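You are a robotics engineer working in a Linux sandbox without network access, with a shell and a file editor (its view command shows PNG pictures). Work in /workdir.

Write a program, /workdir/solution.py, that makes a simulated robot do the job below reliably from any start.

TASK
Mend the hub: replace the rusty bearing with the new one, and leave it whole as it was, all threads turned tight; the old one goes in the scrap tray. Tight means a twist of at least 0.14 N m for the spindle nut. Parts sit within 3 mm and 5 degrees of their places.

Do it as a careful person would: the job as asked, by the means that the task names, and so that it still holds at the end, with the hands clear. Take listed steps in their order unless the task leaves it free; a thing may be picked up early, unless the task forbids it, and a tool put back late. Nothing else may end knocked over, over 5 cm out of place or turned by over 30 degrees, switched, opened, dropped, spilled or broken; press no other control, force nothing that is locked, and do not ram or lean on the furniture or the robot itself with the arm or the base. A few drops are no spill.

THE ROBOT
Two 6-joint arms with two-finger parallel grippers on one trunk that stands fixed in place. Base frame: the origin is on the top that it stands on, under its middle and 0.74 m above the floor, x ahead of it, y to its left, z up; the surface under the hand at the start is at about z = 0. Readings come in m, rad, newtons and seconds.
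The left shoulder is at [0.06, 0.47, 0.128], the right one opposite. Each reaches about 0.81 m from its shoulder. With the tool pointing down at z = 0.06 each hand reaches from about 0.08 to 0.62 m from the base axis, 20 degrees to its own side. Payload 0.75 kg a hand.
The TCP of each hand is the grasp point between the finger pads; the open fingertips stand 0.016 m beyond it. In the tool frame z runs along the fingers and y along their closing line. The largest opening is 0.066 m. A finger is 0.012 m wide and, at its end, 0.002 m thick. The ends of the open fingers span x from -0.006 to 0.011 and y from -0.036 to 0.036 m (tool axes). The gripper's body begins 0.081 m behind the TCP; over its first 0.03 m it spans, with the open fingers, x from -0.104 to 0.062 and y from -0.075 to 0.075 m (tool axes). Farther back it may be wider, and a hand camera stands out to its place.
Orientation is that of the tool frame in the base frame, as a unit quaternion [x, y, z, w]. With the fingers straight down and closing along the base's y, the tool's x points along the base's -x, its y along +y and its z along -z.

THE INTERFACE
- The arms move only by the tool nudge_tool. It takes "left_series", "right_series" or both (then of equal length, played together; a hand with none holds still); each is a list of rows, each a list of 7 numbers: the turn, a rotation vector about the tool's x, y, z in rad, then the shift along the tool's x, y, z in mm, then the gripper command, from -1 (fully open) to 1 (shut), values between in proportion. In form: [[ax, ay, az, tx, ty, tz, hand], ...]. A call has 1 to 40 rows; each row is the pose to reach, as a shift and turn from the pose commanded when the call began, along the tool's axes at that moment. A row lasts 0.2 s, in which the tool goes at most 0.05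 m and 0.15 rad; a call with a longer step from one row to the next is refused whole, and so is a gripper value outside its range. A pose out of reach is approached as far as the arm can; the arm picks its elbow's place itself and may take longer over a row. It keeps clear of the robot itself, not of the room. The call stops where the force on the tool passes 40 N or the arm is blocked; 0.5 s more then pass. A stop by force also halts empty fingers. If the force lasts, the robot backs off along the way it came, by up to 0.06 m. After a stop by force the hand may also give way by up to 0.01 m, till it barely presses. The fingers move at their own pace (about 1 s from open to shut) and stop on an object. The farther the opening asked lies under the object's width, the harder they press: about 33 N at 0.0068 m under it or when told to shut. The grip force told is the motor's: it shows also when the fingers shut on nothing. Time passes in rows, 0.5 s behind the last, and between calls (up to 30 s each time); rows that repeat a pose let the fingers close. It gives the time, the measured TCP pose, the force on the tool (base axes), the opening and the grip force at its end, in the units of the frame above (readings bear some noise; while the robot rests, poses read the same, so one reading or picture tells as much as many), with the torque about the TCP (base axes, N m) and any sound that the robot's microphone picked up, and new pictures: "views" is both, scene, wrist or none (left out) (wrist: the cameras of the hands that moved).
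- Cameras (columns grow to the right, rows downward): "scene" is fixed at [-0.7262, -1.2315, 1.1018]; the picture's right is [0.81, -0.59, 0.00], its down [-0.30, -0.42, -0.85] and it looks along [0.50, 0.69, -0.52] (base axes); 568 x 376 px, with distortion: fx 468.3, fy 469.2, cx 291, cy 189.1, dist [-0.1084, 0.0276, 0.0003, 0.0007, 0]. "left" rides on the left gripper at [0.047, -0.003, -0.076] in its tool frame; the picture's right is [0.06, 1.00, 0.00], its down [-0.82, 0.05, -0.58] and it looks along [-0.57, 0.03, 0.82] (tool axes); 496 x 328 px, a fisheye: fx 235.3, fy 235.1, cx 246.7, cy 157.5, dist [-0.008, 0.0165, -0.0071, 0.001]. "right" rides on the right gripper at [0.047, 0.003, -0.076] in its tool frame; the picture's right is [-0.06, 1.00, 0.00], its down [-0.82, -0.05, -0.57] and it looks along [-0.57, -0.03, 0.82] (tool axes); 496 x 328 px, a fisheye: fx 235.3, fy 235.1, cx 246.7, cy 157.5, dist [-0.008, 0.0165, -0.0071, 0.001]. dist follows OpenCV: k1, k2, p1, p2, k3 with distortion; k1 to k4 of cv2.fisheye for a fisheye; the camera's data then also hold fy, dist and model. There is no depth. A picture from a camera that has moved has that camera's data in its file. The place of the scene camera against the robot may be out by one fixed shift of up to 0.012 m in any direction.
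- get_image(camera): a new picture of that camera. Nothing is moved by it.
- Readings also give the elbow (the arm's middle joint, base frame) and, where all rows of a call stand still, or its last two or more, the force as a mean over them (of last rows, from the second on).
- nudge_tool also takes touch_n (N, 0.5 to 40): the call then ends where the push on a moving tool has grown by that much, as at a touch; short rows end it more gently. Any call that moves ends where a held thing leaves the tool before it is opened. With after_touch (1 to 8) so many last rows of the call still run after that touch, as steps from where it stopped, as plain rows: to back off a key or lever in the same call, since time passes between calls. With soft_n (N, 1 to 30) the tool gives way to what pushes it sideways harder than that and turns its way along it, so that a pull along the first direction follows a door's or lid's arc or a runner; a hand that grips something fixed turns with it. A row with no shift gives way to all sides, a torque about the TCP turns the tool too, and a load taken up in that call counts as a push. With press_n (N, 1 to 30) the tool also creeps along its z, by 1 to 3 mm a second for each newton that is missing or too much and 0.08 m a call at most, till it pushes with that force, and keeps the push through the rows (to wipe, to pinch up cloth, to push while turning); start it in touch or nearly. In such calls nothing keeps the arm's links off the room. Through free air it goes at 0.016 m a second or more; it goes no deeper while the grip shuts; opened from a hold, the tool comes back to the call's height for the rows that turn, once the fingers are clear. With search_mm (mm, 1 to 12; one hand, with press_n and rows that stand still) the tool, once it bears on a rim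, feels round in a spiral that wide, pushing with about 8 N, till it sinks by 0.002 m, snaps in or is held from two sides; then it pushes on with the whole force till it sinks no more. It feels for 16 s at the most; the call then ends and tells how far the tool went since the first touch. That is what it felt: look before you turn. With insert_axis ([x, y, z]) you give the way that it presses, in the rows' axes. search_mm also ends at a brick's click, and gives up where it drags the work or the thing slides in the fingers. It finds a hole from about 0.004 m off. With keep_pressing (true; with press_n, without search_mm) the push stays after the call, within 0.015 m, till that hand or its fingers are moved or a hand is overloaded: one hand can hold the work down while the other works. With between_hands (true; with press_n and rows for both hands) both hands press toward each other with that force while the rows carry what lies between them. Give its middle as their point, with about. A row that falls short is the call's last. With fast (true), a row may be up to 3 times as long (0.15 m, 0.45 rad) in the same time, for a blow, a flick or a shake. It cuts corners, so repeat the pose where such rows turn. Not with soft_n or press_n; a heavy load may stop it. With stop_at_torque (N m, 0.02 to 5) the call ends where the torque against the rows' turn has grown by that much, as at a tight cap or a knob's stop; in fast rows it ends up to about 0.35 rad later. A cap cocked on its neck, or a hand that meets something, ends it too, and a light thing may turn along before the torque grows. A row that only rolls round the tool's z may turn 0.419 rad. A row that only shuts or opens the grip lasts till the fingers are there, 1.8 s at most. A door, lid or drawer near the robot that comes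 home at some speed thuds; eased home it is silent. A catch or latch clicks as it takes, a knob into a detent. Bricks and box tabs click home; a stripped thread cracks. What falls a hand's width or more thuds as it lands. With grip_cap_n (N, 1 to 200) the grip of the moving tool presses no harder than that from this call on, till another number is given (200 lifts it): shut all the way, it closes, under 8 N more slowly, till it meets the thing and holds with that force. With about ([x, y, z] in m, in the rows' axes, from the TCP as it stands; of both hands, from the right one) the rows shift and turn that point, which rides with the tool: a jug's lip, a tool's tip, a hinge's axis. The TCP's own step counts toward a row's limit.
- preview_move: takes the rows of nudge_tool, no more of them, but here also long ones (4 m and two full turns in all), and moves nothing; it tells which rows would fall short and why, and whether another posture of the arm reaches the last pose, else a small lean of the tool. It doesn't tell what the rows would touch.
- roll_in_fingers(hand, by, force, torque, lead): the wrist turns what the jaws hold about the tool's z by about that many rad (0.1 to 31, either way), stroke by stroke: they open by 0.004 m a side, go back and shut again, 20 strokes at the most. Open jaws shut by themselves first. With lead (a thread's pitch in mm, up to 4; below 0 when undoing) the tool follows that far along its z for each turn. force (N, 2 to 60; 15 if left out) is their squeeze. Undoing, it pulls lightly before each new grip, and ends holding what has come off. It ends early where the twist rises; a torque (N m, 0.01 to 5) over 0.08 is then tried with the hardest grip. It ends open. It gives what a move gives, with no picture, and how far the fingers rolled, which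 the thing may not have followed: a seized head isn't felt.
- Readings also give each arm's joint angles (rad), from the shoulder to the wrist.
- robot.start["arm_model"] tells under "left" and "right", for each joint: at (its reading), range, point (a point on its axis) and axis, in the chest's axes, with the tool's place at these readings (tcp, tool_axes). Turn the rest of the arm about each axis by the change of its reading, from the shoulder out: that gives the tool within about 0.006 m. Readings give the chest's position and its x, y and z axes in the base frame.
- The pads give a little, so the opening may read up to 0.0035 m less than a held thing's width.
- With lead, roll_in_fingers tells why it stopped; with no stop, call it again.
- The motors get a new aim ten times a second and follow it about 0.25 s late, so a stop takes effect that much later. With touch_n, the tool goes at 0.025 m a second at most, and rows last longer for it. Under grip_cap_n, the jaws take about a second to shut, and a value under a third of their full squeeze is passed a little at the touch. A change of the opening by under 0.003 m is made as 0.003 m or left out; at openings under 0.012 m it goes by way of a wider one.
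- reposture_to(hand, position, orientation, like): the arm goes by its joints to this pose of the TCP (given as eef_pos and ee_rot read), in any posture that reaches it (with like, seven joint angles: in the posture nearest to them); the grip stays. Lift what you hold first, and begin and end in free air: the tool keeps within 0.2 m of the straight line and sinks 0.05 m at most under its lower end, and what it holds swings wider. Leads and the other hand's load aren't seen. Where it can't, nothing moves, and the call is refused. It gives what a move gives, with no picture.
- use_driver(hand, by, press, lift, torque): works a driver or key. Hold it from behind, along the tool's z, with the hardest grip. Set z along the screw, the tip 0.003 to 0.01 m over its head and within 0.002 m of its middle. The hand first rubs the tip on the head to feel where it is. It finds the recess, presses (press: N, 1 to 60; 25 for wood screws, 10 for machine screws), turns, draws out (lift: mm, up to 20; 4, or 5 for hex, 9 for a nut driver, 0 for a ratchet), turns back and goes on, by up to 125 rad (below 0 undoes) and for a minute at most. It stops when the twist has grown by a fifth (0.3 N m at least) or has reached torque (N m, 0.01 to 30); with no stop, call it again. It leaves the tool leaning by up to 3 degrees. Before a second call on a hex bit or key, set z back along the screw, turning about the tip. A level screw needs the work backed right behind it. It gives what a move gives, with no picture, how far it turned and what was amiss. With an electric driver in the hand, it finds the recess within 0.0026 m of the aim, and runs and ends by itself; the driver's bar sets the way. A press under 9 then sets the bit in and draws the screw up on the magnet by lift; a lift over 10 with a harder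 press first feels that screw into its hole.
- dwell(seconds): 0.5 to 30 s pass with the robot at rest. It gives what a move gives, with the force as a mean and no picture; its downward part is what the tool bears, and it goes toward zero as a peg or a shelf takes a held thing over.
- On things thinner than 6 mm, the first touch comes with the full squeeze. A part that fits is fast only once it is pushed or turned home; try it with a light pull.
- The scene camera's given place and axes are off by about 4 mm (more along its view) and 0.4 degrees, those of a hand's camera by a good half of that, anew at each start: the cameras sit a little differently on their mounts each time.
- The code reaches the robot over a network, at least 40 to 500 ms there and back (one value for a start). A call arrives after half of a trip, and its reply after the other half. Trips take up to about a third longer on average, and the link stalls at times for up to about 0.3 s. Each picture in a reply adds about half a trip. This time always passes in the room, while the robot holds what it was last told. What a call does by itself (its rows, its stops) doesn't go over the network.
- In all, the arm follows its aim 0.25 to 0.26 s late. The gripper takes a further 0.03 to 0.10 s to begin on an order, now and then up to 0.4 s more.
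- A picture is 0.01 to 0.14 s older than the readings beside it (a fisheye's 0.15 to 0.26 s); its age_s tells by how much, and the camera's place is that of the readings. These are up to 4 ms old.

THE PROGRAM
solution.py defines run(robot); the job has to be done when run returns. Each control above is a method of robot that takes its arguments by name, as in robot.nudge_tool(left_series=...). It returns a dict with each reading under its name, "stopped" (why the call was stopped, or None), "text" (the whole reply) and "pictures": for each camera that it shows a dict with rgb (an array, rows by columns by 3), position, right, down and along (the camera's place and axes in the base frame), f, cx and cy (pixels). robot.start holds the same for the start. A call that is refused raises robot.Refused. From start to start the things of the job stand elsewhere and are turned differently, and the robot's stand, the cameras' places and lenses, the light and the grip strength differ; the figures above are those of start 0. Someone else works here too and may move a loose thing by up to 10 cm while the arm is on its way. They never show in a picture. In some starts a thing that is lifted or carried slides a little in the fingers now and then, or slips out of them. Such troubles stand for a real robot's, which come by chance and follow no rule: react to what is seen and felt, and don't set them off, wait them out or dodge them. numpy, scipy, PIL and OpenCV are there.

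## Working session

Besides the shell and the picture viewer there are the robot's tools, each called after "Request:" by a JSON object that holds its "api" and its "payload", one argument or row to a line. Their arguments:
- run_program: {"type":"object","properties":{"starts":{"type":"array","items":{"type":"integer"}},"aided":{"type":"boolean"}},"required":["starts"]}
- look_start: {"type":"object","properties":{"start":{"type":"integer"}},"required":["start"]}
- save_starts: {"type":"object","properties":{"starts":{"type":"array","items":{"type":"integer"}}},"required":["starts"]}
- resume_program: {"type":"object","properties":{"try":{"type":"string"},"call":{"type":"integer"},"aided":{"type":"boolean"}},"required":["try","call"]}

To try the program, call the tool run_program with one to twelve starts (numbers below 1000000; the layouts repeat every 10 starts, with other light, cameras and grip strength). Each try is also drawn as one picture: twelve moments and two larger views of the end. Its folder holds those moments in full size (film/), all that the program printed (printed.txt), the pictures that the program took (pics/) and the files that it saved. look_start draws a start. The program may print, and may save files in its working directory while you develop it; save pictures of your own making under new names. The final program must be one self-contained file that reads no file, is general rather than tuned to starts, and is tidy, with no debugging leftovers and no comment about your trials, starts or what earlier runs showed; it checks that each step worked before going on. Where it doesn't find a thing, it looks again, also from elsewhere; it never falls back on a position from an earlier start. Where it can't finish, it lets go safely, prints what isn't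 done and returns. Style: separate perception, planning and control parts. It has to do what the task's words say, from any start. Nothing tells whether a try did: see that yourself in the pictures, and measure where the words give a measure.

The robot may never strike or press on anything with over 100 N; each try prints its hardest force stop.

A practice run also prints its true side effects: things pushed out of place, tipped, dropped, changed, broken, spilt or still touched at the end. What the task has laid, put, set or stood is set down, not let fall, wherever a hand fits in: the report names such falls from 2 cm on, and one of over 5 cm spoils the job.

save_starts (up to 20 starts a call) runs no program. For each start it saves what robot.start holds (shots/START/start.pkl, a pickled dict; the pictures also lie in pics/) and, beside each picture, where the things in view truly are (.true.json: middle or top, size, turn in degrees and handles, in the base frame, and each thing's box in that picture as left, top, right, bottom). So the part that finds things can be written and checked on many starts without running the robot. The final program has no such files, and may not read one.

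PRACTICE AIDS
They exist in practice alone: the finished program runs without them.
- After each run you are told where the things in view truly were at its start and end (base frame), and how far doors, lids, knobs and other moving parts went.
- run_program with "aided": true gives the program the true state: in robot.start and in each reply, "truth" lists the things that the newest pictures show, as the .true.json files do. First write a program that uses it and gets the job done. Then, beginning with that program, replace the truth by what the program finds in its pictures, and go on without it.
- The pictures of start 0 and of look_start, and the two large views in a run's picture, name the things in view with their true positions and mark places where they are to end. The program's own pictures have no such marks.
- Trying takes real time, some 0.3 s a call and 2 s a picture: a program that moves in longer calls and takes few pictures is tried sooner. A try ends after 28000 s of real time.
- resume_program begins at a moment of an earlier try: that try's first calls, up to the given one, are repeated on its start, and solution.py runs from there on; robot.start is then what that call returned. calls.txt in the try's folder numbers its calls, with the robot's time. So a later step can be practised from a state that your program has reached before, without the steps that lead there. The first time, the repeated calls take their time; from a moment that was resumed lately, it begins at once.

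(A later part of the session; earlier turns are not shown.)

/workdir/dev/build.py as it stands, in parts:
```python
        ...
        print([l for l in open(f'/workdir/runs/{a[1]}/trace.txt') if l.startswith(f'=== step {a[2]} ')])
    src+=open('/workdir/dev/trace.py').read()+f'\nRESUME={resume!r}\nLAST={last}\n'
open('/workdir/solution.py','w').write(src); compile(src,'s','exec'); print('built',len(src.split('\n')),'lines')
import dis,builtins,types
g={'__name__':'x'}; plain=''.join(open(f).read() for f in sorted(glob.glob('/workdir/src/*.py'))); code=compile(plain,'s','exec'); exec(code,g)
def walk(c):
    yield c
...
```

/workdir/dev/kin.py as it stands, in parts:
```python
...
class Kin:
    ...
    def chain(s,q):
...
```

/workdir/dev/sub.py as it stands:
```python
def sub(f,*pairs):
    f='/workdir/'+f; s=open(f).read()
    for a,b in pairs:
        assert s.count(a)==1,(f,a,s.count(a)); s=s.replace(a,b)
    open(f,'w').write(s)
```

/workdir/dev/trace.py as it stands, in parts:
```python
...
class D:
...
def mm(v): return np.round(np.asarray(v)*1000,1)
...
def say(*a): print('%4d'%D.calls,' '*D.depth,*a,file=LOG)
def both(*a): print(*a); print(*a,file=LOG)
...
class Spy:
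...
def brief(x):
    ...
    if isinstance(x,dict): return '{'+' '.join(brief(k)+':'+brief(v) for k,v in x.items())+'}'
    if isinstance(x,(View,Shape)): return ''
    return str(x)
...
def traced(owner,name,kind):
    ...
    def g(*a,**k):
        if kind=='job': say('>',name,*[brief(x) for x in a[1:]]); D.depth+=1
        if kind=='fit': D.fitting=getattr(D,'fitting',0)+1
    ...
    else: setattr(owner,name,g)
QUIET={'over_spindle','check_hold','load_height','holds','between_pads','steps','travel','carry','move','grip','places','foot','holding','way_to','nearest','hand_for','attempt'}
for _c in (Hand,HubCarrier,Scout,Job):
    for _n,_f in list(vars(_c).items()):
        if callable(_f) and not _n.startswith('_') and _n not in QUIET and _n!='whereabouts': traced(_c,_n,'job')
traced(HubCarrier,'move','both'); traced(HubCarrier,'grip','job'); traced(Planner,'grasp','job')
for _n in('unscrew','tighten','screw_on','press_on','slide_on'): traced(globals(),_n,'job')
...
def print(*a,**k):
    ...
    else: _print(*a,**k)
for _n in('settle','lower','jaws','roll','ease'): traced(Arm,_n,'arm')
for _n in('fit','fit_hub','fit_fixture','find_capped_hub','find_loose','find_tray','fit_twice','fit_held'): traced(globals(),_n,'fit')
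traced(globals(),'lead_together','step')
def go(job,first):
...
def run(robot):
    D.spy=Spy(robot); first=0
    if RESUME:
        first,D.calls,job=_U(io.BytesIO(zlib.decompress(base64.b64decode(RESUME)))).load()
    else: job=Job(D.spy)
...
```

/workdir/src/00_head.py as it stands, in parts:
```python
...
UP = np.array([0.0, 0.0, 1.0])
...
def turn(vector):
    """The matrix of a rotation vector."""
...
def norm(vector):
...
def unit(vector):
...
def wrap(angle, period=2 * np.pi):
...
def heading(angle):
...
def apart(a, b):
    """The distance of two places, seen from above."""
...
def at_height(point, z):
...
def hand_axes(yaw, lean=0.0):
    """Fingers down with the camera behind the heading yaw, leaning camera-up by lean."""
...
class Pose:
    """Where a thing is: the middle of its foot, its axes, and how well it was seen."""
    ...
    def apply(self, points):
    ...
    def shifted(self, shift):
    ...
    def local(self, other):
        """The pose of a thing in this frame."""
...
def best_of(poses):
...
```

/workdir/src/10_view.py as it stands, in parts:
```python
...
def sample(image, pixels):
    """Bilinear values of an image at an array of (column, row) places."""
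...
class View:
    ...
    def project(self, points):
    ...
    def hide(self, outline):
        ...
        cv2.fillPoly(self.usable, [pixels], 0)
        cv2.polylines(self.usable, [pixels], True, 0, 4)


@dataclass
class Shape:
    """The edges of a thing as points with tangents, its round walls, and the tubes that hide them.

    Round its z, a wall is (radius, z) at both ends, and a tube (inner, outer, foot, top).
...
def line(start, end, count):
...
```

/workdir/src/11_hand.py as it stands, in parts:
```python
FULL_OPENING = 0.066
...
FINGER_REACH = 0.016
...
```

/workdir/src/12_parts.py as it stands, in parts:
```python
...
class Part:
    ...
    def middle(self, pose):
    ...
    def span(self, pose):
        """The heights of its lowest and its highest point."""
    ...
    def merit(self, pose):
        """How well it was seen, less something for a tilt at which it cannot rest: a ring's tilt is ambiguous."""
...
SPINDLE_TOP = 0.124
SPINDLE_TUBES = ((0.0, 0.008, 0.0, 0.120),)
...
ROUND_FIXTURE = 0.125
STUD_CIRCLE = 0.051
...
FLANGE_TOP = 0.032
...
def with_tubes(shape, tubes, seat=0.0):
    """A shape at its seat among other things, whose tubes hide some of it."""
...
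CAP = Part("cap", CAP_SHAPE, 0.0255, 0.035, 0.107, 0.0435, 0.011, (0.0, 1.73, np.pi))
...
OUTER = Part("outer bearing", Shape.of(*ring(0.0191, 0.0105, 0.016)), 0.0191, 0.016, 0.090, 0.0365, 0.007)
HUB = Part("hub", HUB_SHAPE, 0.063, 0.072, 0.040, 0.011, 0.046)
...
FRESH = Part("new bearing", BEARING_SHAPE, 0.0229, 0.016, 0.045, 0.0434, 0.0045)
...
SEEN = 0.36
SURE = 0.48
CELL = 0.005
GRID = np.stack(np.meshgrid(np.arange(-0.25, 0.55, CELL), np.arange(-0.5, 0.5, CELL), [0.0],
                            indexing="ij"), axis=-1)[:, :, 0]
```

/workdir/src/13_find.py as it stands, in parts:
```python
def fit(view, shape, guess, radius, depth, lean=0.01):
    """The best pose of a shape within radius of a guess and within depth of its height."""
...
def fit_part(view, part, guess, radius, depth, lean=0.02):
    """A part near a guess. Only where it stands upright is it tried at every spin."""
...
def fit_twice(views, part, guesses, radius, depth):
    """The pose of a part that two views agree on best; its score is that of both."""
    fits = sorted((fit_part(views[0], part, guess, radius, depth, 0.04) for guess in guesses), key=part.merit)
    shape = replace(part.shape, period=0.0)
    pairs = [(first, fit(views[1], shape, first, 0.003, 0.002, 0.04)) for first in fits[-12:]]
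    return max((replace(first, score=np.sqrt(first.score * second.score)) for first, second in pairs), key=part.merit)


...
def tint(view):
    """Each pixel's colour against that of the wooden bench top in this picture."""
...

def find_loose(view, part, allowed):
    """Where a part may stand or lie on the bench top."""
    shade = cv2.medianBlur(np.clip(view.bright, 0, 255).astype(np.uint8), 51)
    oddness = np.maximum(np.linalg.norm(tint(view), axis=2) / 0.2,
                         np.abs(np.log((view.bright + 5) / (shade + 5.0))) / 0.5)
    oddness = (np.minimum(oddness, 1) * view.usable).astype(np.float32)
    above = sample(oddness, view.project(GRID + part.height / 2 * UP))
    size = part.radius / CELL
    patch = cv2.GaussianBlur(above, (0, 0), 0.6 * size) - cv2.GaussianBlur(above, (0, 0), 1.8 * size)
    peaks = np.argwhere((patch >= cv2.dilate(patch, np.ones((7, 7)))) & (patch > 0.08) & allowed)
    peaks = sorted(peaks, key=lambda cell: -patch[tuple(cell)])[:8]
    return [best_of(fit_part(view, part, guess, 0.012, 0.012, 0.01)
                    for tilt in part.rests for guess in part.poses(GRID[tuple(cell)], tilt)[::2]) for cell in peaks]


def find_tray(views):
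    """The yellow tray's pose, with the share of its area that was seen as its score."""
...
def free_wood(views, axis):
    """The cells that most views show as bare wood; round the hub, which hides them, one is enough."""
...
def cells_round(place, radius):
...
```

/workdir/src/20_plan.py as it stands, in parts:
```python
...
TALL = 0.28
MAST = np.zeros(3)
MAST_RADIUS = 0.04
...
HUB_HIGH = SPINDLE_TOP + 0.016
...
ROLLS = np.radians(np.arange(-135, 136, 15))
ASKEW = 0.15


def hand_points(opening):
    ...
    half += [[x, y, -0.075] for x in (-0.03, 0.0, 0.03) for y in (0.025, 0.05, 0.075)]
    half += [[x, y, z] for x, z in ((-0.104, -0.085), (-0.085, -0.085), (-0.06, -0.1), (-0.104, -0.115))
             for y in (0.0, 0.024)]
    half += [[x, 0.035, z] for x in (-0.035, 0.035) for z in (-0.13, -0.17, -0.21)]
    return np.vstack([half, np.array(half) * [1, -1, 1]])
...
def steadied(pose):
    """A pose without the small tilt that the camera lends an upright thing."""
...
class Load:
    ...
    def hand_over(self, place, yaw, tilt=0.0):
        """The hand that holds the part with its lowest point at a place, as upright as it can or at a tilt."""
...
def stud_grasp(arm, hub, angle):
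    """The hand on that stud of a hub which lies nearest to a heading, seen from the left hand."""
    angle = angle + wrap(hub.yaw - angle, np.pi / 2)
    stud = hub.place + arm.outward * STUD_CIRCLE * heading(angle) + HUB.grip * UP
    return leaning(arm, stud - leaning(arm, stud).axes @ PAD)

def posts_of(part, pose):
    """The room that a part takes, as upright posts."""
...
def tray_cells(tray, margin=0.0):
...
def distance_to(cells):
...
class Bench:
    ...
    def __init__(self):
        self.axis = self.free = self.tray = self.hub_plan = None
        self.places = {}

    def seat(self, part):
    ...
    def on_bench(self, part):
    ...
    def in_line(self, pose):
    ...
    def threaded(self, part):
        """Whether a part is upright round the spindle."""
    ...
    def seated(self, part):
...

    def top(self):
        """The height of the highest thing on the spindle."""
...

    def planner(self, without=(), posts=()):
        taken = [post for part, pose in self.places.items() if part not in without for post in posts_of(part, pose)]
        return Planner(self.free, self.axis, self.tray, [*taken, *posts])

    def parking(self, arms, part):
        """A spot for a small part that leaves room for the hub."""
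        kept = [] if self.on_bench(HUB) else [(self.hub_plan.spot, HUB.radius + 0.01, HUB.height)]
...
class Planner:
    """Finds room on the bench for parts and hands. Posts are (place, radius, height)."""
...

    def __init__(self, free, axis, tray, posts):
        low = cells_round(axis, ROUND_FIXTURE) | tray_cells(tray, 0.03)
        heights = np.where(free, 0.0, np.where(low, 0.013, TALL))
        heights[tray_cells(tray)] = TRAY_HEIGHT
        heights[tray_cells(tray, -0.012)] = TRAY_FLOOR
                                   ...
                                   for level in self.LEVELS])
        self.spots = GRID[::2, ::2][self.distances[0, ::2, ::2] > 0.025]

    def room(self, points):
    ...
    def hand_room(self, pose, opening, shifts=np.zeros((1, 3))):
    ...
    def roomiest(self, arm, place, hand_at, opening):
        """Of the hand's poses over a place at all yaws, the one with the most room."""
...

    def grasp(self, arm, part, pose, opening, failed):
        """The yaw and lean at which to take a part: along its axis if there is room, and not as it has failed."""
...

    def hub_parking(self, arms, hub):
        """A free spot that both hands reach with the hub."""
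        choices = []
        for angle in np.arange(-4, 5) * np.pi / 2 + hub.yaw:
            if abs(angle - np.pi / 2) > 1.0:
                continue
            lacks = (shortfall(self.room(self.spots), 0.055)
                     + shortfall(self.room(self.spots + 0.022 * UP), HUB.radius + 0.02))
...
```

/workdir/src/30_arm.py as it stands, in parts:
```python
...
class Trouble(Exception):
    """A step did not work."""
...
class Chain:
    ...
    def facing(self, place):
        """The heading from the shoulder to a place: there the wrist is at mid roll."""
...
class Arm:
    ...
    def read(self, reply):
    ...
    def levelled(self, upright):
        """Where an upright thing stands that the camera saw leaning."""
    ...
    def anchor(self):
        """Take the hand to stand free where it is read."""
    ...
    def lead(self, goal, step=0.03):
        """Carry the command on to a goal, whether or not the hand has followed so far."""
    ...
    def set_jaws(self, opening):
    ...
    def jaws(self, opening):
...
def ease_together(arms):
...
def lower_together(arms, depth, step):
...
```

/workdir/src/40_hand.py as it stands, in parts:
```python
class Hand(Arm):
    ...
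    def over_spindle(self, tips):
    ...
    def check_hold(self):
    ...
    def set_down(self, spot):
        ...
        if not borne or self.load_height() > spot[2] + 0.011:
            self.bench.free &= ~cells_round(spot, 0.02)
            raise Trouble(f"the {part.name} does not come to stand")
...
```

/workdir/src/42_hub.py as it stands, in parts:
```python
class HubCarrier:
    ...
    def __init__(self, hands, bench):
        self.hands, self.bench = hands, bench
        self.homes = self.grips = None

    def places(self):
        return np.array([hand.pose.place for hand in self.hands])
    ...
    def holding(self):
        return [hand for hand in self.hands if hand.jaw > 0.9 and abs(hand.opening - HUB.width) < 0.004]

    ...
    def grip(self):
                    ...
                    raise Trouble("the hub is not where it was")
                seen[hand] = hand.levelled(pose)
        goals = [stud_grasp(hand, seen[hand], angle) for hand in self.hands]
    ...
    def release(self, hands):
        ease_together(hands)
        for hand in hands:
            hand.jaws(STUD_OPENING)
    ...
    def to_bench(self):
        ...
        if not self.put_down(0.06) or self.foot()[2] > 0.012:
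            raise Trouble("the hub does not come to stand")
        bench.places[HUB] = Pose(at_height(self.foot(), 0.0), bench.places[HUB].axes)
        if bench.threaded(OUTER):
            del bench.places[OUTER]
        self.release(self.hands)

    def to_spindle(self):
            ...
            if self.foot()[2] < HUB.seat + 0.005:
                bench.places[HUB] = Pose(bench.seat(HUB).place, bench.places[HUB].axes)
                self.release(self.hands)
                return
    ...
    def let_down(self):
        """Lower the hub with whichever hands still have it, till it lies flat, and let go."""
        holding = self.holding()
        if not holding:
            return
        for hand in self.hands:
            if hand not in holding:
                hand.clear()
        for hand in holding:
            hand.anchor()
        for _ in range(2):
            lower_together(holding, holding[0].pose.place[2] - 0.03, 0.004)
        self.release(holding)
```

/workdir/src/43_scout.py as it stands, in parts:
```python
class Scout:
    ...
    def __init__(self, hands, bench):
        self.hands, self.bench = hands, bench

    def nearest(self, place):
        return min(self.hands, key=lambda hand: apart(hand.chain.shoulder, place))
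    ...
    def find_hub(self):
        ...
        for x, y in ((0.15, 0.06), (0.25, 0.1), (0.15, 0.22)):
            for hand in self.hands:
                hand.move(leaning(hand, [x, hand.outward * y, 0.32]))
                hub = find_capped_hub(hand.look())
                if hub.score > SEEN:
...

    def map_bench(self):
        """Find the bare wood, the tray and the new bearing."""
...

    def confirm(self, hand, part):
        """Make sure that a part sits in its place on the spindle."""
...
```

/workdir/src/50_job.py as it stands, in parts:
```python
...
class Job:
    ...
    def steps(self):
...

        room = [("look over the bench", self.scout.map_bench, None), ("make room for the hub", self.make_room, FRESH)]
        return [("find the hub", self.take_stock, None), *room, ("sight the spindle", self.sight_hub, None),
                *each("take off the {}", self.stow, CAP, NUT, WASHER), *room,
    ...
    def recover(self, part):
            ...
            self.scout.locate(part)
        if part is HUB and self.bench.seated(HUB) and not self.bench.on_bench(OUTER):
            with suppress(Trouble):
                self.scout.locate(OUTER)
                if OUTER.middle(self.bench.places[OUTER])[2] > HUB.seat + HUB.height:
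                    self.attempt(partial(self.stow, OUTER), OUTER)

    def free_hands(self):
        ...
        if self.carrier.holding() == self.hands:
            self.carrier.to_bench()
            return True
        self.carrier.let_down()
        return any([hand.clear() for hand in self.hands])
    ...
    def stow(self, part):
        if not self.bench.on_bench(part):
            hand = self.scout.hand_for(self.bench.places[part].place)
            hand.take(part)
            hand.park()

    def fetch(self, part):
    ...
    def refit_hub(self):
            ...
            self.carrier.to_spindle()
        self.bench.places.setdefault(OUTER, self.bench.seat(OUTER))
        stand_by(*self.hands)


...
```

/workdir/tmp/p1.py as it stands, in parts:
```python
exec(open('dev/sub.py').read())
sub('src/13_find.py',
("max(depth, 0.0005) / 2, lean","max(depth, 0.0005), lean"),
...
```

```bash
cd /workdir; cp -r src tmp/src_053; python3 - <<'EOF'
exec(open('dev/sub.py').read())
sub('src/10_view.py',
('''        cv2.polylines(self.usable, [pixels], True, 0, 4)
''','''        cv2.polylines(self.usable, [pixels], True, 0, 4)

    def hide_post(self, place, radius, height):
        ends = np.array([at_height(place, 0.0), at_height(place, height)])
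        width = 2 * radius * self.focal[0] / norm(ends[1] - self.camera.place)
        cv2.line(self.usable, *np.round(self.project(ends)).astype(int).tolist(), 0, int(width) + 2)
'''))
sub('src/13_find.py',
('''    """The pose of a part that two views agree on best; its score is that of both."""
    fits = sorted((fit_part(views[0], part, guess, radius, depth, 0.04) for guess in guesses), key=part.merit)
    shape = replace(part.shape, period=0.0)
    pairs = [(first, fit(views[1], shape, first, 0.003, 0.002, 0.04)) for first in fits[-12:]]
    return max((replace(first, score=np.sqrt(first.score * second.score)) for first, second in pairs), key=part.merit)
''','''    """The pose of a part that two views agree on best. Parallax between them counts against it."""
    fits = sorted((fit_part(views[0], part, guess, radius, depth, 0.04) for guess in guesses), key=part.merit)
    shape, base = replace(part.shape, period=0.0), unit(views[1].camera.place - views[0].camera.place)
    agreed = []
    for first in fits[-24:]:
        second = fit(views[1], shape, first, 0.003, 0.002, 0.04)
        parallax = abs((part.middle(second) - part.middle(first)) @ base)
        agreed.append(replace(first, score=np.sqrt(first.score * second.score) - 50 * max(parallax - 0.002, 0.0)))
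    return max(agreed, key=part.merit)
'''),
('''def find_loose(view, part, allowed):
    """Where a part may stand or lie on the bench top."""
    shade = cv2.medianBlur(np.clip(view.bright, 0, 255).astype(np.uint8), 51)
    oddness = np.maximum(np.linalg.norm(tint(view), axis=2) / 0.2,
                         np.abs(np.log((view.bright + 5) / (shade + 5.0))) / 0.5)
    oddness = (np.minimum(oddness, 1) * view.usable).astype(np.float32)
    above = sample(oddness, view.project(GRID + part.height / 2 * UP))
    size = part.radius / CELL
    patch = cv2.GaussianBlur(above, (0, 0), 0.6 * size) - cv2.GaussianBlur(above, (0, 0), 1.8 * size)
    peaks = np.argwhere((patch >= cv2.dilate(patch, np.ones((7, 7)))) & (patch > 0.08) & allowed)
    peaks = sorted(peaks, key=lambda cell: -patch[tuple(cell)])[:8]
    return [best_of(fit_part(view, part, guess, 0.012, 0.012, 0.01)
                    for tilt in part.rests for guess in part.poses(GRID[tuple(cell)], tilt)[::2]) for cell in peaks]
''','''def oddness(view, z):
    """For each cell, from 0 to 1, how unlike bare wood it looks at a height."""
    shade = cv2.medianBlur(np.clip(view.bright, 0, 255).astype(np.uint8), 51)
    odd = np.maximum(np.linalg.norm(tint(view), axis=2) / 0.2, np.abs(np.log((view.bright + 5) / (shade + 5.0))) / 0.5)
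    return sample((np.minimum(odd, 1) * view.usable).astype(np.float32), view.project(GRID + z * UP))


def peaks(values, least, allowed):
    """The places where a map is higher than all round, the highest first."""
    cells = np.argwhere((values >= cv2.dilate(values, np.ones((7, 7)))) & (values > least) & allowed)
    return [GRID[tuple(cell)] for cell in sorted(cells, key=lambda cell: -values[tuple(cell)])]


def find_upright(views, part, allowed):
    """The poses in which some view shows a part standing on the bench, the likeliest first."""
    poses, found, size = [], [], part.radius / CELL
    for view in views:
        odd = oddness(view, part.height / 2)
        patches = cv2.GaussianBlur(odd, (0, 0), 0.6 * size) - cv2.GaussianBlur(odd, (0, 0), 1.8 * size)
        poses += [fit_part(view, part, Pose(place), 0.012, 0.012, 0.01) for place in peaks(patches, 0.08, allowed)[:8]]
    for pose in sorted(poses, key=lambda pose: -pose.score):
        if pose.score > 0.3 and all(apart(pose.place, other.place) > 0.03 for other in found):
            found.append(Pose(at_height(pose.place, 0.0), turn(pose.yaw * UP), pose.score))
    return found


def looks_of(view):
    """The colour of each cell just above the bench, and whether it is seen."""
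    pixels = view.project(GRID + 0.01 * UP)
    return sample(np.dstack([view.chroma, 0.5 * np.log(view.bright + 6)]), pixels), sample(view.usable, pixels) > 0.99


def find_changes(earlier, views, part, allowed):
    """Where something of a part's size has appeared since the earlier looks from the same places."""
    change = seen = np.zeros(GRID.shape[:2])
    for (old, was_seen), view in zip(earlier, views):
        new, usable = looks_of(view)
        usable &= was_seen
        new -= np.median((new - old)[usable], axis=0)
        beyond = np.maximum(new - cv2.dilate(old, np.ones((3, 3))), cv2.erode(old, np.ones((3, 3))) - new)
        change = change + usable * np.clip(beyond.max(axis=2) / 0.15, 0, 1) * oddness(view, 0.01)
        seen = seen + usable
    return peaks(cv2.GaussianBlur(change / np.maximum(seen, 1.5), (0, 0), 0.6 * part.radius / CELL), 0.08, allowed)
'''))
sub('src/20_plan.py',
('''    half += [[x, y, z] for x, z in ((-0.104, -0.085), (-0.085, -0.085), (-0.06, -0.1), (-0.104, -0.115))
             for y in (0.0, 0.024)]
''','''    half += [[x, y, -0.085] for x in (-0.104, -0.085, -0.065, -0.045) for y in (0.0, 0.024)]
    half += [[-0.104, y, -0.115] for y in (0.0, 0.024)]
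'''),
('''        self.places = {}
''','''        self.places, self.bad_spots = {}, []
'''),
('''        return Planner(self.free, self.axis, self.tray, [*taken, *posts])
''','''        return Planner(self, [*taken, *posts])
'''),
('''    def __init__(self, free, axis, tray, posts):
        low = cells_round(axis, ROUND_FIXTURE) | tray_cells(tray, 0.03)
        heights = np.where(free, 0.0, np.where(low, 0.013, TALL))
''','''    def __init__(self, bench, posts):
        axis, tray = bench.axis, bench.tray
        low = cells_round(axis, ROUND_FIXTURE) | tray_cells(tray, 0.03)
        heights = np.where(bench.free, 0.0, np.where(low, 0.013, TALL))
'''),
('''        self.spots = GRID[::2, ::2][self.distances[0, ::2, ::2] > 0.025]
''','''        usable = np.all([self.distances[0] > 0.025, *(~cells_round(spot, 0.025) for spot in bench.bad_spots)], axis=0)
        self.spots = GRID[::2, ::2][usable[::2, ::2]]
'''),
('''    def grasp(self, arm, part, pose, opening, failed):''','''    def viewpoint(self, arm, place):
        """The hand a little above a place, as low and as upright as there is room for, also to its sides."""
        def hand_at(above, lean, yaw):
            axes = hand_axes(yaw, lean)
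            return Pose(place + above * UP - FINGER_REACH * axes[:, 2], axes)

        opening = FULL_OPENING + 2 * ASIDE
        hands = [self.roomiest(arm, place, partial(hand_at, above, lean), opening)
                 for lean in (0.0, 0.55) for above in (0.025, 0.05, 0.09)]
        return max(hands, key=lambda hand: min(self.hand_room(hand, opening)[0], 0.01))

    def grasp(self, arm, part, pose, opening, failed):'''),
("ASKEW = 0.15\n","ASKEW = 0.15\nASIDE = 0.022\n"),
('''    def hub_parking(self, arms, hub):
        """A free spot that both hands reach with the hub."""
        choices = []
        for angle in np.arange(-4, 5) * np.pi / 2 + hub.yaw:
            if abs(angle - np.pi / 2) > 1.0:
                continue
''','''    def hub_parking(self, arms, hub, angles=None):
        """A free spot that both hands reach with the hub, and which studs they take, unless that is given."""
        choices = []
        for angle in angles or [np.pi / 2 + wrap(hub.yaw - way * 0.2, np.pi / 2) + way * 0.2 for way in (-1, 1)]:
'''))
sub('src/40_hand.py',
("self.bench.free &= ~cells_round(spot, 0.02)","self.bench.bad_spots.append(spot)"))
sub('src/42_hub.py',
('''        self.homes = self.grips = None
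''','''        self.homes = self.grips = None
        self.closed = []
'''),
('''[hand for hand in self.hands if hand.jaw > 0.9 and abs(hand.opening - HUB.width) < 0.004]''',
 '''[hand for hand in self.closed if abs(hand.opening - HUB.width) < 0.004]'''),
('''        for hand in self.hands:
            hand.jaws(0.0)
''','''        self.closed = self.hands
        for hand in self.hands:
            hand.jaws(0.0)
'''),
('''        ease_together(hands)
''','''        self.closed = []
        ease_together(hands)
'''),
('''            raise Trouble("the hub does not come to stand")
''','''            bench.bad_spots.append(bench.hub_plan.spot)
            stack = [part for part in bench.places if not bench.on_bench(part)]
            bench.hub_plan = bench.planner([*stack, HUB]).hub_parking(self.hands, bench.places[HUB], [bench.hub_plan.angle])
            raise Trouble("the hub does not come to stand")
'''),
('''        """Lower the hub with whichever hands still have it, till it lies flat, and let go."""
        holding = self.holding()
        if not holding:
            return
        for hand in self.hands:
            if hand not in holding:
                hand.clear()
        for hand in holding:
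            hand.anchor()
        for _ in range(2):
            lower_together(holding, holding[0].pose.place[2] - 0.03, 0.004)
        self.release(holding)
''','''        """Lower the hub with whichever hands still have it, till it lies flat, and let go."""
        holding = self.holding()
        if not holding:
            return
        for hand in holding:
            hand.anchor()
        if len(holding) == 1:
            holding[0].partner.clear()
            self.swing_down(holding[0])
        for _ in range(2):
            lower_together(holding, holding[0].pose.place[2] - 0.03, 0.004)
        self.release(holding)

    def swing_down(self, hand):
        """Off the spindle, the hub hangs from its one stud: bring its rim to the bench and let it tip flat."""
        bench, grip = self.bench, self.grips[self.hands.index(hand)]
        foot, spot = hand.pose.place - grip, bench.hub_plan.spot
        if apart(foot, bench.axis) < 0.012:
            return
        stand_by(hand.partner)
        bench.places[HUB] = Pose(spot, bench.places[HUB].axes)
        if apart(foot, spot) > 0.02 and foot[2] > 0.04:
            hang = Pose(grip + spot + HUB_HIGH * UP - [0.0, 0.03 * hand.outward, 0.0], hand.aim.axes)
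            for goal in (Pose(at_height(hand.pose.place, hang.place[2] + 0.02), hang.axes), hang):
                hand.lead(goal, 0.006)
        if hand.pose.place[2] > grip[2] + 0.04:
            hand.lead(Pose(grip + spot + 0.04 * UP, hand.aim.axes), 0.004)
'''))
s=open('src/43_scout.py').read()
a=s.index("    def map_bench(self):"); b=s.index("    def confirm(self")
s=s[:a]+'''    def remember(self):
        """Keep how the bench looks, to tell later where a part has fallen."""
        self.earlier = [looks_of(view) for view in self.survey()]

    def map_bench(self):
        """Find the bare wood, the tray and the new bearing."""
        bench, views = self.bench, self.survey()
        tray = find_tray(views)
        if tray.score < 0.6 and bench.tray is None:
            raise Trouble("the scrap tray is not to be seen")
        bench.free, bench.tray = free_wood(views, bench.axis), tray if tray.score >= 0.6 else bench.tray
        fresh = best_of(find_upright(views, FRESH, bench.open_to(FRESH)))
        if fresh.score > SEEN:
            bench.places[FRESH] = fresh
        else:
            self.locate(FRESH)
        for part in filter(bench.on_bench, bench.places):
            bench.free |= cells_round(bench.places[part].place, part.radius + 0.015) & ~tray_cells(bench.tray)
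        self.earlier = [looks_of(view) for view in views]

    def examine(self, part, guesses, radius, depth):
        """Look closely from two sides; the best of the guesses that is not some other part."""
        bench, top = self.bench, max(part.span(guess)[1] for guess in guesses)
        place = at_height(np.mean([part.middle(guess) for guess in guesses], axis=0), top)
        hand, planner, views = self.hand_for(place), bench.planner(), []
        goal = planner.viewpoint(hand, place)
        if planner.hand_room(goal, FULL_OPENING)[0] < 0:
            raise Trouble("there is no room to look")
        hand.set_jaws(FULL_OPENING)
        for aside in (-ASIDE, ASIDE):
            hand.travel(goal.shifted(aside * goal.axes[:, 1]), 0.004)
            views.append(hand.look())
        pose = fit_twice(views, part, guesses, radius, depth)
        for other, known in bench.places.items():
            alike = other.shape is part.shape or bench.on_bench(other) and other is not HUB
            if alike and norm(part.middle(pose) - other.middle(known)) < other.radius:
                return best_of([])
        return pose

    def examine_at(self, part, place):
        guesses = [pose for tilt in part.rests for pose in part.poses(place, tilt)]
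        return self.examine(part, guesses, max(0.02, 0.6 * part.radius), 0.012)

    def see_seat(self, hand, part):
        """Look closely for a part in its place on the spindle."""
        hand.set_jaws(FULL_OPENING)
        hand.travel(hand.over_spindle(max(SPINDLE_TOP, part.seat + part.height) + 0.02), 0.003)
        shape = with_tubes(part.shape, SPINDLE_TUBES, part.seat)
        return fit(hand.look(), shape, self.bench.seat(part), 0.003, 0.006, 0.03)

    def searches(self, part, last):
        """The looks that may find a lost part: where it last was, on the spindle, on the bench, on the hub."""
        bench = self.bench
        if last is not None:
            yield partial(self.examine_at, part, at_height(part.middle(last), part.span(last)[0]))
        heights = np.arange(part.seat, SPINDLE_TOP + 0.006, 0.01)
        tilts = [0.0] if part is HUB else np.arange(0.0, 0.9, 0.2)
        perched = [pose for z in heights for tilt in tilts for pose in part.poses(bench.axis + z * UP, tilt)]
        yield partial(self.examine, part, perched, 0.01, 0.005)
        yield partial(self.see_seat, self.nearest(bench.axis), part)
        views, allowed = self.survey(), bench.open_to(part)
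        standing = [pose.place for pose in find_upright(views, part, allowed)]
        for view in views:
            for post in bench.small_posts():
                view.hide_post(*post)
        for place in find_changes(self.earlier, views, part, allowed)[:4] + standing[:3]:
            yield partial(self.examine_at, part, place)
        for angle in np.arange(np.pi / 4, 2 * np.pi, np.pi / 2) if HUB in bench.places else []:
            yield partial(self.examine_at, part, bench.places[HUB].apply(0.046 * heading(angle) + FLANGE_TOP * UP))

    def locate(self, part):
        """Find a part that is not where it was thought to be."""
        bench, best = self.bench, best_of([])
        last = bench.places.pop(part, None)
        for look in self.searches(part, None if last is None or bench.in_line(last) else last):
            with suppress(Trouble):
                best = max(best, look(), key=part.merit)
            if part.merit(best) > SURE:
                break
        if best.score < SEEN:
            raise Trouble(f"the {part.name} is not to be seen")
        bench.places[part] = steadied(best)
        if bench.seated(part):
            bench.places[part].place = bench.seat(part).place

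'''+s[b:]
s=s.replace('''        self.hands, self.bench = hands, bench
''','''        self.hands, self.bench = hands, bench
        self.earlier = []
''')
open('src/43_scout.py','w').write(s)
sub('src/20_plan.py',
('''    def planner(self, without=(), posts=()):''','''    def open_to(self, part):
        """The cells where a part may have come to lie: on or by the wood, the tray and the fixture."""
        cells = (distance_to(self.free) < 0.03) | tray_cells(self.tray) | cells_round(self.axis, ROUND_FIXTURE)
        cells &= ~cells_round(self.axis, 0.03) & ~cells_round(MAST, MAST_RADIUS + 0.01)
        for other in filter(self.on_bench, self.places):
            cells &= ~cells_round(other.middle(self.places[other]), min(other.radius, 0.03)) | (other is part)
        return cells

    def small_posts(self):
        """The room that the spindle's stack and the small parts on the bench take."""
        parked = [part for part in self.places if self.on_bench(part) and part is not HUB]
        return [(self.axis, CAP.radius, CAP.seat + CAP.height),
                *(post for part in parked for post in posts_of(part, self.places[part]))]

    def planner(self, without=(), posts=()):'''))
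EOF
sed -n '/def hub_parking/,$p' src/20_plan.py
```

```text
    def hub_parking(self, arms, hub, angles=None):
        """A free spot that both hands reach with the hub, and which studs they take, unless that is given."""
        choices = []
        for angle in angles or [np.pi / 2 + wrap(hub.yaw - way * 0.2, np.pi / 2) + way * 0.2 for way in (-1, 1)]:
            lacks = (shortfall(self.room(self.spots), 0.055)
                     + shortfall(self.room(self.spots + 0.022 * UP), HUB.radius + 0.02))
            strain = np.zeros(len(self.spots))
            for arm in arms:
                hand = stud_grasp(arm, replace(hub, place=np.zeros(3)), angle)
                wrist = hand.along(-WRIST_BEHIND) + HUB_LOW * UP
                reach = np.linalg.norm(self.spots + wrist - arm.chain.shoulder, axis=1)
                lacks += shortfall(self.hand_room(hand, STUD_OPENING, self.spots), 0.02) + shortfall(-reach, -0.57)
                strain = np.maximum(strain, reach)
            cost = 30 * lacks + strain + 8 * shortfall(-strain, -0.525) + np.linalg.norm(self.spots - self.axis, axis=1)
            choices.append(HubPlan(self.spots[cost.argmin()], angle, cost.min()))
        return min(choices, key=lambda plan: plan.cost)
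```

```bash
cd /workdir; python3 - <<'EOF'
exec(open('dev/sub.py').read())
sub('src/20_plan.py',
('''    def top(self):''','''    def set_hub(self, place):
        """Note where the hub stands. The outer bearing rides in it, unless it lies on the bench."""
        self.places[HUB] = replace(self.places[HUB], place=place)
        if not self.on_bench(OUTER):
            self.places[OUTER] = Pose(place + (OUTER.seat - HUB.seat) * UP)

    def top(self):'''),
('''    def parking(self, arms, part):
        """A spot for a small part that leaves room for the hub."""''','''    def hub_parking(self, arms, without=(), angles=None):
        stack = [part for part in self.places if part is HUB or not self.on_bench(part)]
        return self.planner([*stack, *without]).hub_parking(arms, self.places[HUB], angles)

    def parking(self, arms, part):
        """A spot for a small part that leaves room for the hub."""'''),
("def hub_parking(self, arms, hub, angles=None):","def hub_parking(self, arms, hub, angles):"),
('''    angle = angle + wrap(hub.yaw - angle, np.pi / 2)
    stud = hub.place + arm.outward * STUD_CIRCLE * heading(angle) + HUB.grip * UP
''','''    angle = angle + wrap(hub.yaw - angle, np.pi / 2)
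    stud = hub.apply(arm.outward * STUD_CIRCLE * heading(angle - hub.yaw) + HUB.grip * UP)
'''))
sub('src/42_hub.py',
("seen[hand] = hand.levelled(pose)","seen[hand] = hand.levelled(pose) if pose.tilt < 0.04 else pose"),
('''            stack = [part for part in bench.places if not bench.on_bench(part)]
            bench.hub_plan = bench.planner([*stack, HUB]).hub_parking(self.hands, bench.places[HUB], [bench.hub_plan.angle])
''','''            bench.hub_plan = bench.hub_parking(self.hands, angles=[bench.hub_plan.angle])
'''),
('''        bench.places[HUB] = Pose(at_height(self.foot(), 0.0), bench.places[HUB].axes)
        if bench.threaded(OUTER):
            del bench.places[OUTER]
''','''        bench.set_hub(at_height(self.foot(), 0.0))
'''),
('''                bench.places[HUB] = Pose(bench.seat(HUB).place, bench.places[HUB].axes)
''','''                bench.set_hub(bench.seat(HUB).place)
'''),
('''        if apart(foot, bench.axis) < 0.012:
            return
        stand_by(hand.partner)
        bench.places[HUB] = Pose(spot, bench.places[HUB].axes)
''','''        if apart(foot, bench.axis) < 0.012:
            bench.set_hub(bench.seat(HUB).place)
            return
        stand_by(hand.partner)
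        spot = bench.places[HUB].place if bench.on_bench(HUB) else bench.hub_plan.spot
        bench.set_hub(spot)
'''),
('''        foot, spot = hand.pose.place - grip, bench.hub_plan.spot
''','''        foot = hand.pose.place - grip
'''))
sub('src/50_job.py',
('''        room = [("look over the bench", self.scout.map_bench, None), ("make room for the hub", self.make_room, FRESH)]
''','''        room = [("look over the bench", self.scout.map_bench, None), ("make room for the hub", self.make_room, FRESH)]
'''),
('''        if part is HUB and self.bench.seated(HUB) and not self.bench.on_bench(OUTER):
            with suppress(Trouble):
                self.scout.locate(OUTER)
                if OUTER.middle(self.bench.places[OUTER])[2] > HUB.seat + HUB.height:
                    self.attempt(partial(self.stow, OUTER), OUTER)
''','''        if part is HUB and not self.bench.on_bench(OUTER):
            self.check_outer()

    def check_outer(self):
        """If the outer bearing has come out of the hub, put it on the bench."""
        bench, hub = self.bench, self.bench.places[HUB]
        bench.set_hub(hub.place)
        with suppress(Trouble):
            self.scout.locate(OUTER)
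            inside = OUTER.middle(hub.local(bench.places[OUTER]))
            if inside[2] > HUB.height or norm(inside[:2]) > OUTER.radius:
                self.attempt(partial(self.stow, OUTER), OUTER)
        bench.set_hub(hub.place)
'''),
('''        stack = [part for part in bench.places if not bench.on_bench(part)]
        bench.hub_plan, cleared = (bench.planner(without).hub_parking(self.hands, bench.places[HUB])
                                   for without in (stack, [*stack, FRESH]))
''','''        bench.hub_plan, cleared = bench.hub_parking(self.hands), bench.hub_parking(self.hands, without=[FRESH])
'''),
('''        if not self.bench.on_bench(part):
            hand = self.scout.hand_for(self.bench.places[part].place)
            hand.take(part)
            hand.park()
''','''        """Get a part to stand upright on the bench."""
        for _ in range(5):
            if self.bench.on_bench(part) and self.bench.places[part].tilt < ASKEW:
                return
            hand = self.scout.hand_for(self.bench.places[part].place)
            hand.take(part)
            hand.park()
        raise Trouble(f"the {part.name} does not come to stand upright")
'''),
('''            self.carrier.to_bench()
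        stand_by(*self.hands)
''','''            self.carrier.to_bench()
        self.scout.remember()
'''),
('''        self.bench.places.setdefault(OUTER, self.bench.seat(OUTER))
        stand_by(*self.hands)
''','''        self.scout.remember()
'''))
sub('dev/trace.py',("'find_capped_hub','find_loose',","'find_capped_hub','find_upright',"),
("traced(HubCarrier,'move','both');","traced(globals(),'find_changes','job'); traced(HubCarrier,'move','both');"),
("_n!='whereabouts'","_n!='searches'"),
("    if isinstance(x,(View,Shape)): return ''","    if isinstance(x,(View,Shape,Part)): return ''"),
("        if kind=='job': say('>',name,*[brief(x) for x in a[1:]]); D.depth+=1","        if kind=='job': say('>',name,*[brief(x)[:70] for x in a[1:]]); D.depth+=1"),
("'hand_for','attempt'}","'hand_for','attempt','examine_at','free_hands','let_down','clear','stop','release'}"),
("for _n in('settle','lower','jaws','roll','ease')","for _n in('settle','lower','jaws','roll')"))
EOF
python3 dev/build.py dev 9
```

```text
built 2128 lines
undefined [] unused [] [] long []
```

```bash
cd /workdir; cat > dev/sab.py <<'EOF'

# ===== deliberate drops, to practise the recoveries (development only) =====
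def sab_key(robot): return '%.3f'%robot.start['left_eef_pos'][1]+'%.3f'%robot.start['right_eef_pos'][2]
def arm_sabotage(items):
    for it in items:
        if it[0]=='hub':
            def mk(n,side,frac):
                inner=HubCarrier.move; cnt=[0]
                def move(self,places,rounds=1):
                    cnt[0]+=1
                    if cnt[0]==n:
                        inner(self,self.places()+frac*(places-self.places()))
                        h=self.hands[side] if side in(0,1) else D.job.near if side=='near' else D.job.near.partner
                        both('   SAB hub',h.side,'foot',mm(self.foot())); h.jaws(0.04); self.check_hold()
                    return inner(self,places,rounds)
                HubCarrier.move=move
            mk(*it[1:])
        else:
            def mk(name,nth,rel,lean,yaw):
                inner=Hand.draw_up; cnt=[0]
                def draw_up(self):
                    inner(self)
                    if self.load.part.name==name:
                        cnt[0]+=1
                        if cnt[0]==nth:
                            p=self.bench.axis+np.array(rel)*[1,self.outward,1]
                            self.travel(self.load.hand_over(p,self.chain.facing(p)+yaw,lean),0.003)
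                            both('   SAB drop',name,mm(p)); self.jaws(0.066); self.jaws(0.0); self.check_hold()
                Hand.draw_up=draw_up
            mk(*it)
EOF
python3 - <<'EOF'
import pickle,glob
for s in range(10):
    S=pickle.load(open(f'/workdir/shots/{s}/start.pkl','rb')); print(s,'%.3f'%S['left_eef_pos'][1]+'%.3f'%S['right_eef_pos'][2])
EOF
python3 - <<'EOF'
import os; os.chdir('/workdir')
exec(open('dev/sub.py').read())
sub('dev/build.py',("""    src+=open('/workdir/dev/trace.py').read()+f'\\nRESUME={resume!r}\\nLAST={last}\\n'
""","""    src+=open('/workdir/dev/trace.py').read()+open('/workdir/dev/sab.py').read()+f'\\nRESUME={resume!r}\\nLAST={last}\\n'
    import os,pickle
    sab=eval(os.environ.get('SAB','{}')); keys={}
    for s,v in sab.items():
        if s=='*': keys[s]=v; continue
        S=pickle.load(open(f'/workdir/shots/{s}/start.pkl','rb')); keys['%.3f'%S['left_eef_pos'][1]+'%.3f'%S['right_eef_pos'][2]]=v
    src+=f'SAB={keys!r}\\n'
"""))
sub('dev/trace.py',("    D.spy=Spy(robot); first=0\n","    D.spy=Spy(robot); first=0\n    arm_sabotage(SAB.get('*') or SAB.get(sab_key(robot),[]))\n"))
EOF
```

```text
0 0.2890.327
1 0.0580.294
2 0.2320.326
3 0.2620.291
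4 0.3080.326
5 0.2600.326
6 0.3660.326
7 0.3630.326
8 0.3350.327
9 0.2080.292
```

```bash
cd /workdir; SAB="{0:[('hub',6,'far',.5)],4:[('hub',6,'near',.5)],5:[('hub',7,'far',.3)],6:[('hub',7,'near',.3)],7:[('hub',5,'far',.8)],8:[('hub',4,'near',1.0)]}" python3 dev/build.py dev 9
```

```text
built 2160 lines
undefined [] unused [] [] long []
```

Request:
{"api": "run_program", "payload": {
  "starts": [0,4,5,6,7,8],
  "aided": true
}}

```text
start 0: the program ran to its end; ended at 972 s after 511 calls; force stops 0; side effects: hub body is still touched; hub outer is still touched; picture: runs/054_start0/film.png
truly, at the start (base frame, m): new bearing middle [0.151, -0.19, 0.008], turned 143.0 degrees; four-stud hub middle [0.14, 0.05, 0.076], turned -90.0 degrees; red grease cap middle [0.14, 0.05, 0.125], turned -90.0 degrees; scrap tray top [0.054, 0.26, 0.004], turned -103.0 degrees; hub leaflet middle [0.447, 0.123, 0.133], turned -99.0 degrees; scrap tray middle [0.054, 0.26, 0.014], turned -103.0 degrees
truly, at the end (base frame, m): new bearing middle [0.151, -0.19, 0.008], turned 143.0 degrees; bearing spacer middle [0.14, 0.05, 0.075], turned -131.0 degrees; four-stud hub middle [0.078, 0.015, 0.059], turned 96.0 degrees; spindle washer middle [0.24, 0.252, 0.002], turned -138.0 degrees; spindle nut middle [0.159, 0.228, 0.008], turned 49.0 degrees; red grease cap middle [0.211, 0.17, 0.018], turned 14.0 degrees; rusty bearing middle [0.14, 0.051, 0.053], turned -91.0 degrees; scrap tray top [0.054, 0.26, 0.004], turned -103.0 degrees; scrap tray middle [0.054, 0.26, 0.014], turned -103.0 degrees; hub leaflet middle [0.447, 0.123, 0.133], turned -99.0 degrees
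   SAB hub right foot [163.7  13.7 143.4]
227 Mishap: a stud of the hub is not in the fingers.
314 Mishap: the hub is not to be seen.
362 Mishap: the hub is not to be seen.
410 Mishap: the hub is not to be seen.
458 Mishap: the hub is not to be seen.
506 Mishap: the hub is not to be seen.
=== TROUBLE 9 506 no more tries

start 4: the program ran to its end; ended at 911 s after 522 calls; force stops 0; side effects: none; picture: runs/054_start4/film.png
truly, at the start (base frame, m): new bearing middle [0.132, -0.12, 0.008], turned 32.0 degrees; four-stud hub middle [0.14, 0.05, 0.076], turned -90.0 degrees; red grease cap middle [0.14, 0.05, 0.125], turned -90.0 degrees; scrap tray top [0.085, 0.246, 0.004], turned -79.0 degrees; hub leaflet middle [0.388, 0.146, 0.133], turned -81.0 degrees; scrap tray middle [0.085, 0.246, 0.014], turned -79.0 degrees
truly, at the end (base frame, m): new bearing middle [0.053, -0.154, 0.008], turned -31.0 degrees; bearing spacer middle [0.14, 0.05, 0.075], turned -90.0 degrees; four-stud hub middle [0.088, -0.066, 0.044], turned 21.0 degrees; small outer bearing middle [0.064, -0.016, 0.013], turned 155.0 degrees; spindle washer middle [0.193, 0.267, 0.002], turned -159.0 degrees; spindle nut middle [-0.023, 0.156, 0.008], turned -88.0 degrees; red grease cap middle [0.201, 0.167, 0.018], turned -166.0 degrees; rusty bearing middle [0.14, 0.05, 0.053], turned -89.0 degrees; scrap tray top [0.085, 0.246, 0.004], turned -79.0 degrees; scrap tray middle [0.085, 0.246, 0.014], turned -79.0 degrees; hub leaflet middle [0.388, 0.146, 0.133], turned -81.0 degrees
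   SAB hub left foot [141.5   8.6 142. ]
250 Mishap: a stud of the hub is not in the fingers.
332 Mishap: the hub is not to be seen.
378 Mishap: the hub is not to be seen.
424 Mishap: the hub is not to be seen.
471 Mishap: the hub is not to be seen.
517 Mishap: the hub is not to be seen.
=== TROUBLE 9 517 no more tries

start 5: the program ran to its end; ended at 1276 s after 604 calls; force stops 0; side effects: none; picture: runs/054_start5/film.png
truly, at the start (base frame, m): new bearing middle [0.183, -0.159, 0.008], turned 12.0 degrees; four-stud hub middle [0.14, 0.05, 0.076], turned -90.0 degrees; red grease cap middle [0.14, 0.05, 0.125], turned -90.0 degrees; scrap tray top [0.086, 0.222, 0.004], turned -100.0 degrees; hub leaflet middle [0.417, 0.171, 0.133], turned -105.0 degrees; scrap tray middle [0.086, 0.222, 0.014], turned -100.0 degrees
truly, at the end (base frame, m): new bearing middle [0.293, -0.123, 0.008], turned 107.0 degrees; bearing spacer middle [0.14, 0.05, 0.075], turned -93.0 degrees; four-stud hub middle [0.247, -0.137, 0.043], turned 51.0 degrees; small outer bearing middle [0.254, -0.135, 0.016], turned -122.0 degrees; spindle washer middle [0.208, 0.329, 0.002], turned -111.0 degrees; spindle nut middle [0.219, 0.262, 0.008], turned 21.0 degrees; red grease cap middle [0.209, 0.18, 0.018], turned -169.0 degrees; rusty bearing middle [0.14, 0.05, 0.053], turned -98.0 degrees; scrap tray top [0.086, 0.222, 0.004], turned -100.0 degrees; scrap tray middle [0.086, 0.222, 0.014], turned -100.0 degrees; hub leaflet middle [0.417, 0.171, 0.133], turned -105.0 degrees
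   SAB hub right foot [139.5 -64.6 122.1]
252 Mishap: a stud of the hub is not in the fingers.
355 Mishap: the hub is not to be seen.
407 Mishap: the hub is not to be seen.
470 Mishap: the hub is not to be seen.
535 Mishap: the hub is not to be seen.
599 Mishap: the hub is not to be seen.
=== TROUBLE 9 599 no more tries

start 6: the program ran to its end; ended at 972 s after 511 calls; force stops 1, the hardest at 40 N; side effects: hub outer on the floor; picture: runs/054_start6/film.png
truly, at the start (base frame, m): new bearing middle [0.143, -0.106, 0.008], turned 159.0 degrees; four-stud hub middle [0.14, 0.05, 0.076], turned -90.0 degrees; red grease cap middle [0.14, 0.05, 0.125], turned -90.0 degrees; scrap tray top [0.069, 0.278, 0.004], turned -91.0 degrees; scrap tray middle [0.069, 0.278, 0.014], turned -91.0 degrees; hub leaflet middle [0.432, 0.073, 0.133], turned -101.0 degrees
truly, at the end (base frame, m): 
   SAB hub left foot [152.3 -58.2 122.4]
258 Mishap: a stud of the hub is not in the fingers.
=== finished 511

start 7: the program ran to its end; ended at 1114 s after 591 calls; force stops 0; side effects: none; picture: runs/054_start7/film.png
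truly, at the start (base frame, m): new bearing middle [0.247, -0.062, 0.008], turned 151.0 degrees; four-stud hub middle [0.14, 0.05, 0.076], turned -90.0 degrees; red grease cap middle [0.14, 0.05, 0.125], turned -90.0 degrees; scrap tray top [0.178, 0.32, 0.004], turned -70.0 degrees; scrap tray middle [0.178, 0.32, 0.014], turned -70.0 degrees; hub leaflet middle [0.427, 0.148, 0.133], turned -85.0 degrees
truly, at the end (base frame, m): new bearing middle [0.247, -0.062, 0.008], turned 151.0 degrees; bearing spacer middle [0.14, 0.05, 0.075], turned -94.0 degrees; four-stud hub middle [0.141, -0.122, 0.036], turned -105.0 degrees; small outer bearing middle [0.057, 0.252, 0.008], turned -46.0 degrees; spindle washer middle [0.013, 0.16, 0.002], turned 21.0 degrees; spindle nut middle [0.076, 0.181, 0.008], turned -132.0 degrees; red grease cap middle [0.262, 0.142, 0.018], turned 59.0 degrees; rusty bearing middle [0.14, 0.05, 0.053], turned -95.0 degrees; scrap tray top [0.178, 0.32, 0.004], turned -70.0 degrees; scrap tray middle [0.178, 0.32, 0.014], turned -70.0 degrees; hub leaflet middle [0.427, 0.148, 0.133], turned -85.0 degrees
233 Mishap: a stud of the hub is not in the fingers.
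   SAB hub right foot [138.6  50.3  84.1]
300 Mishap: a stud of the hub is not in the fingers.
420 Mishap: the left hand does not get to its place.
=== finished 589

start 8: the program ran to its end; ended at 798 s after 402 calls; force stops 0; side effects: none; picture: runs/054_start8/film.png
truly, at the start (base frame, m): new bearing middle [0.133, -0.157, 0.008], turned -139.0 degrees; four-stud hub middle [0.14, 0.05, 0.076], turned -90.0 degrees; red grease cap middle [0.14, 0.05, 0.125], turned -90.0 degrees; scrap tray top [0.139, 0.296, 0.004], turned -63.0 degrees; scrap tray middle [0.139, 0.296, 0.014], turned -63.0 degrees; hub leaflet middle [0.398, 0.047, 0.133], turned -101.0 degrees
truly, at the end (base frame, m): new bearing middle [0.001, -0.161, 0.008], turned -161.0 degrees; bearing spacer middle [0.14, 0.05, 0.075], turned -92.0 degrees; four-stud hub middle [0.149, -0.083, 0.036], turned -94.0 degrees; small outer bearing middle [0.15, -0.083, 0.058], turned -93.0 degrees; spindle washer middle [-0.008, 0.205, 0.002], turned -27.0 degrees; spindle nut middle [0.205, 0.196, 0.008], turned 31.0 degrees; red grease cap middle [0.057, 0.178, 0.018], turned 153.0 degrees; rusty bearing middle [0.14, 0.05, 0.053], turned -107.0 degrees; scrap tray top [0.139, 0.296, 0.004], turned -63.0 degrees; scrap tray middle [0.139, 0.296, 0.014], turned -63.0 degrees; hub leaflet middle [0.398, 0.047, 0.133], turned -101.0 degrees
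199 Mishap: the washer slipped from the fingers.
237 Mishap: the left arm was stopped on its way: stopped in row 7 (left hand): the held thing left the tool; the commanded pose is now the measured one.
   SAB hub left foot [133.4  44.  116.2]
309 Mishap: a stud of the hub is not in the fingers.
=== finished 402
```

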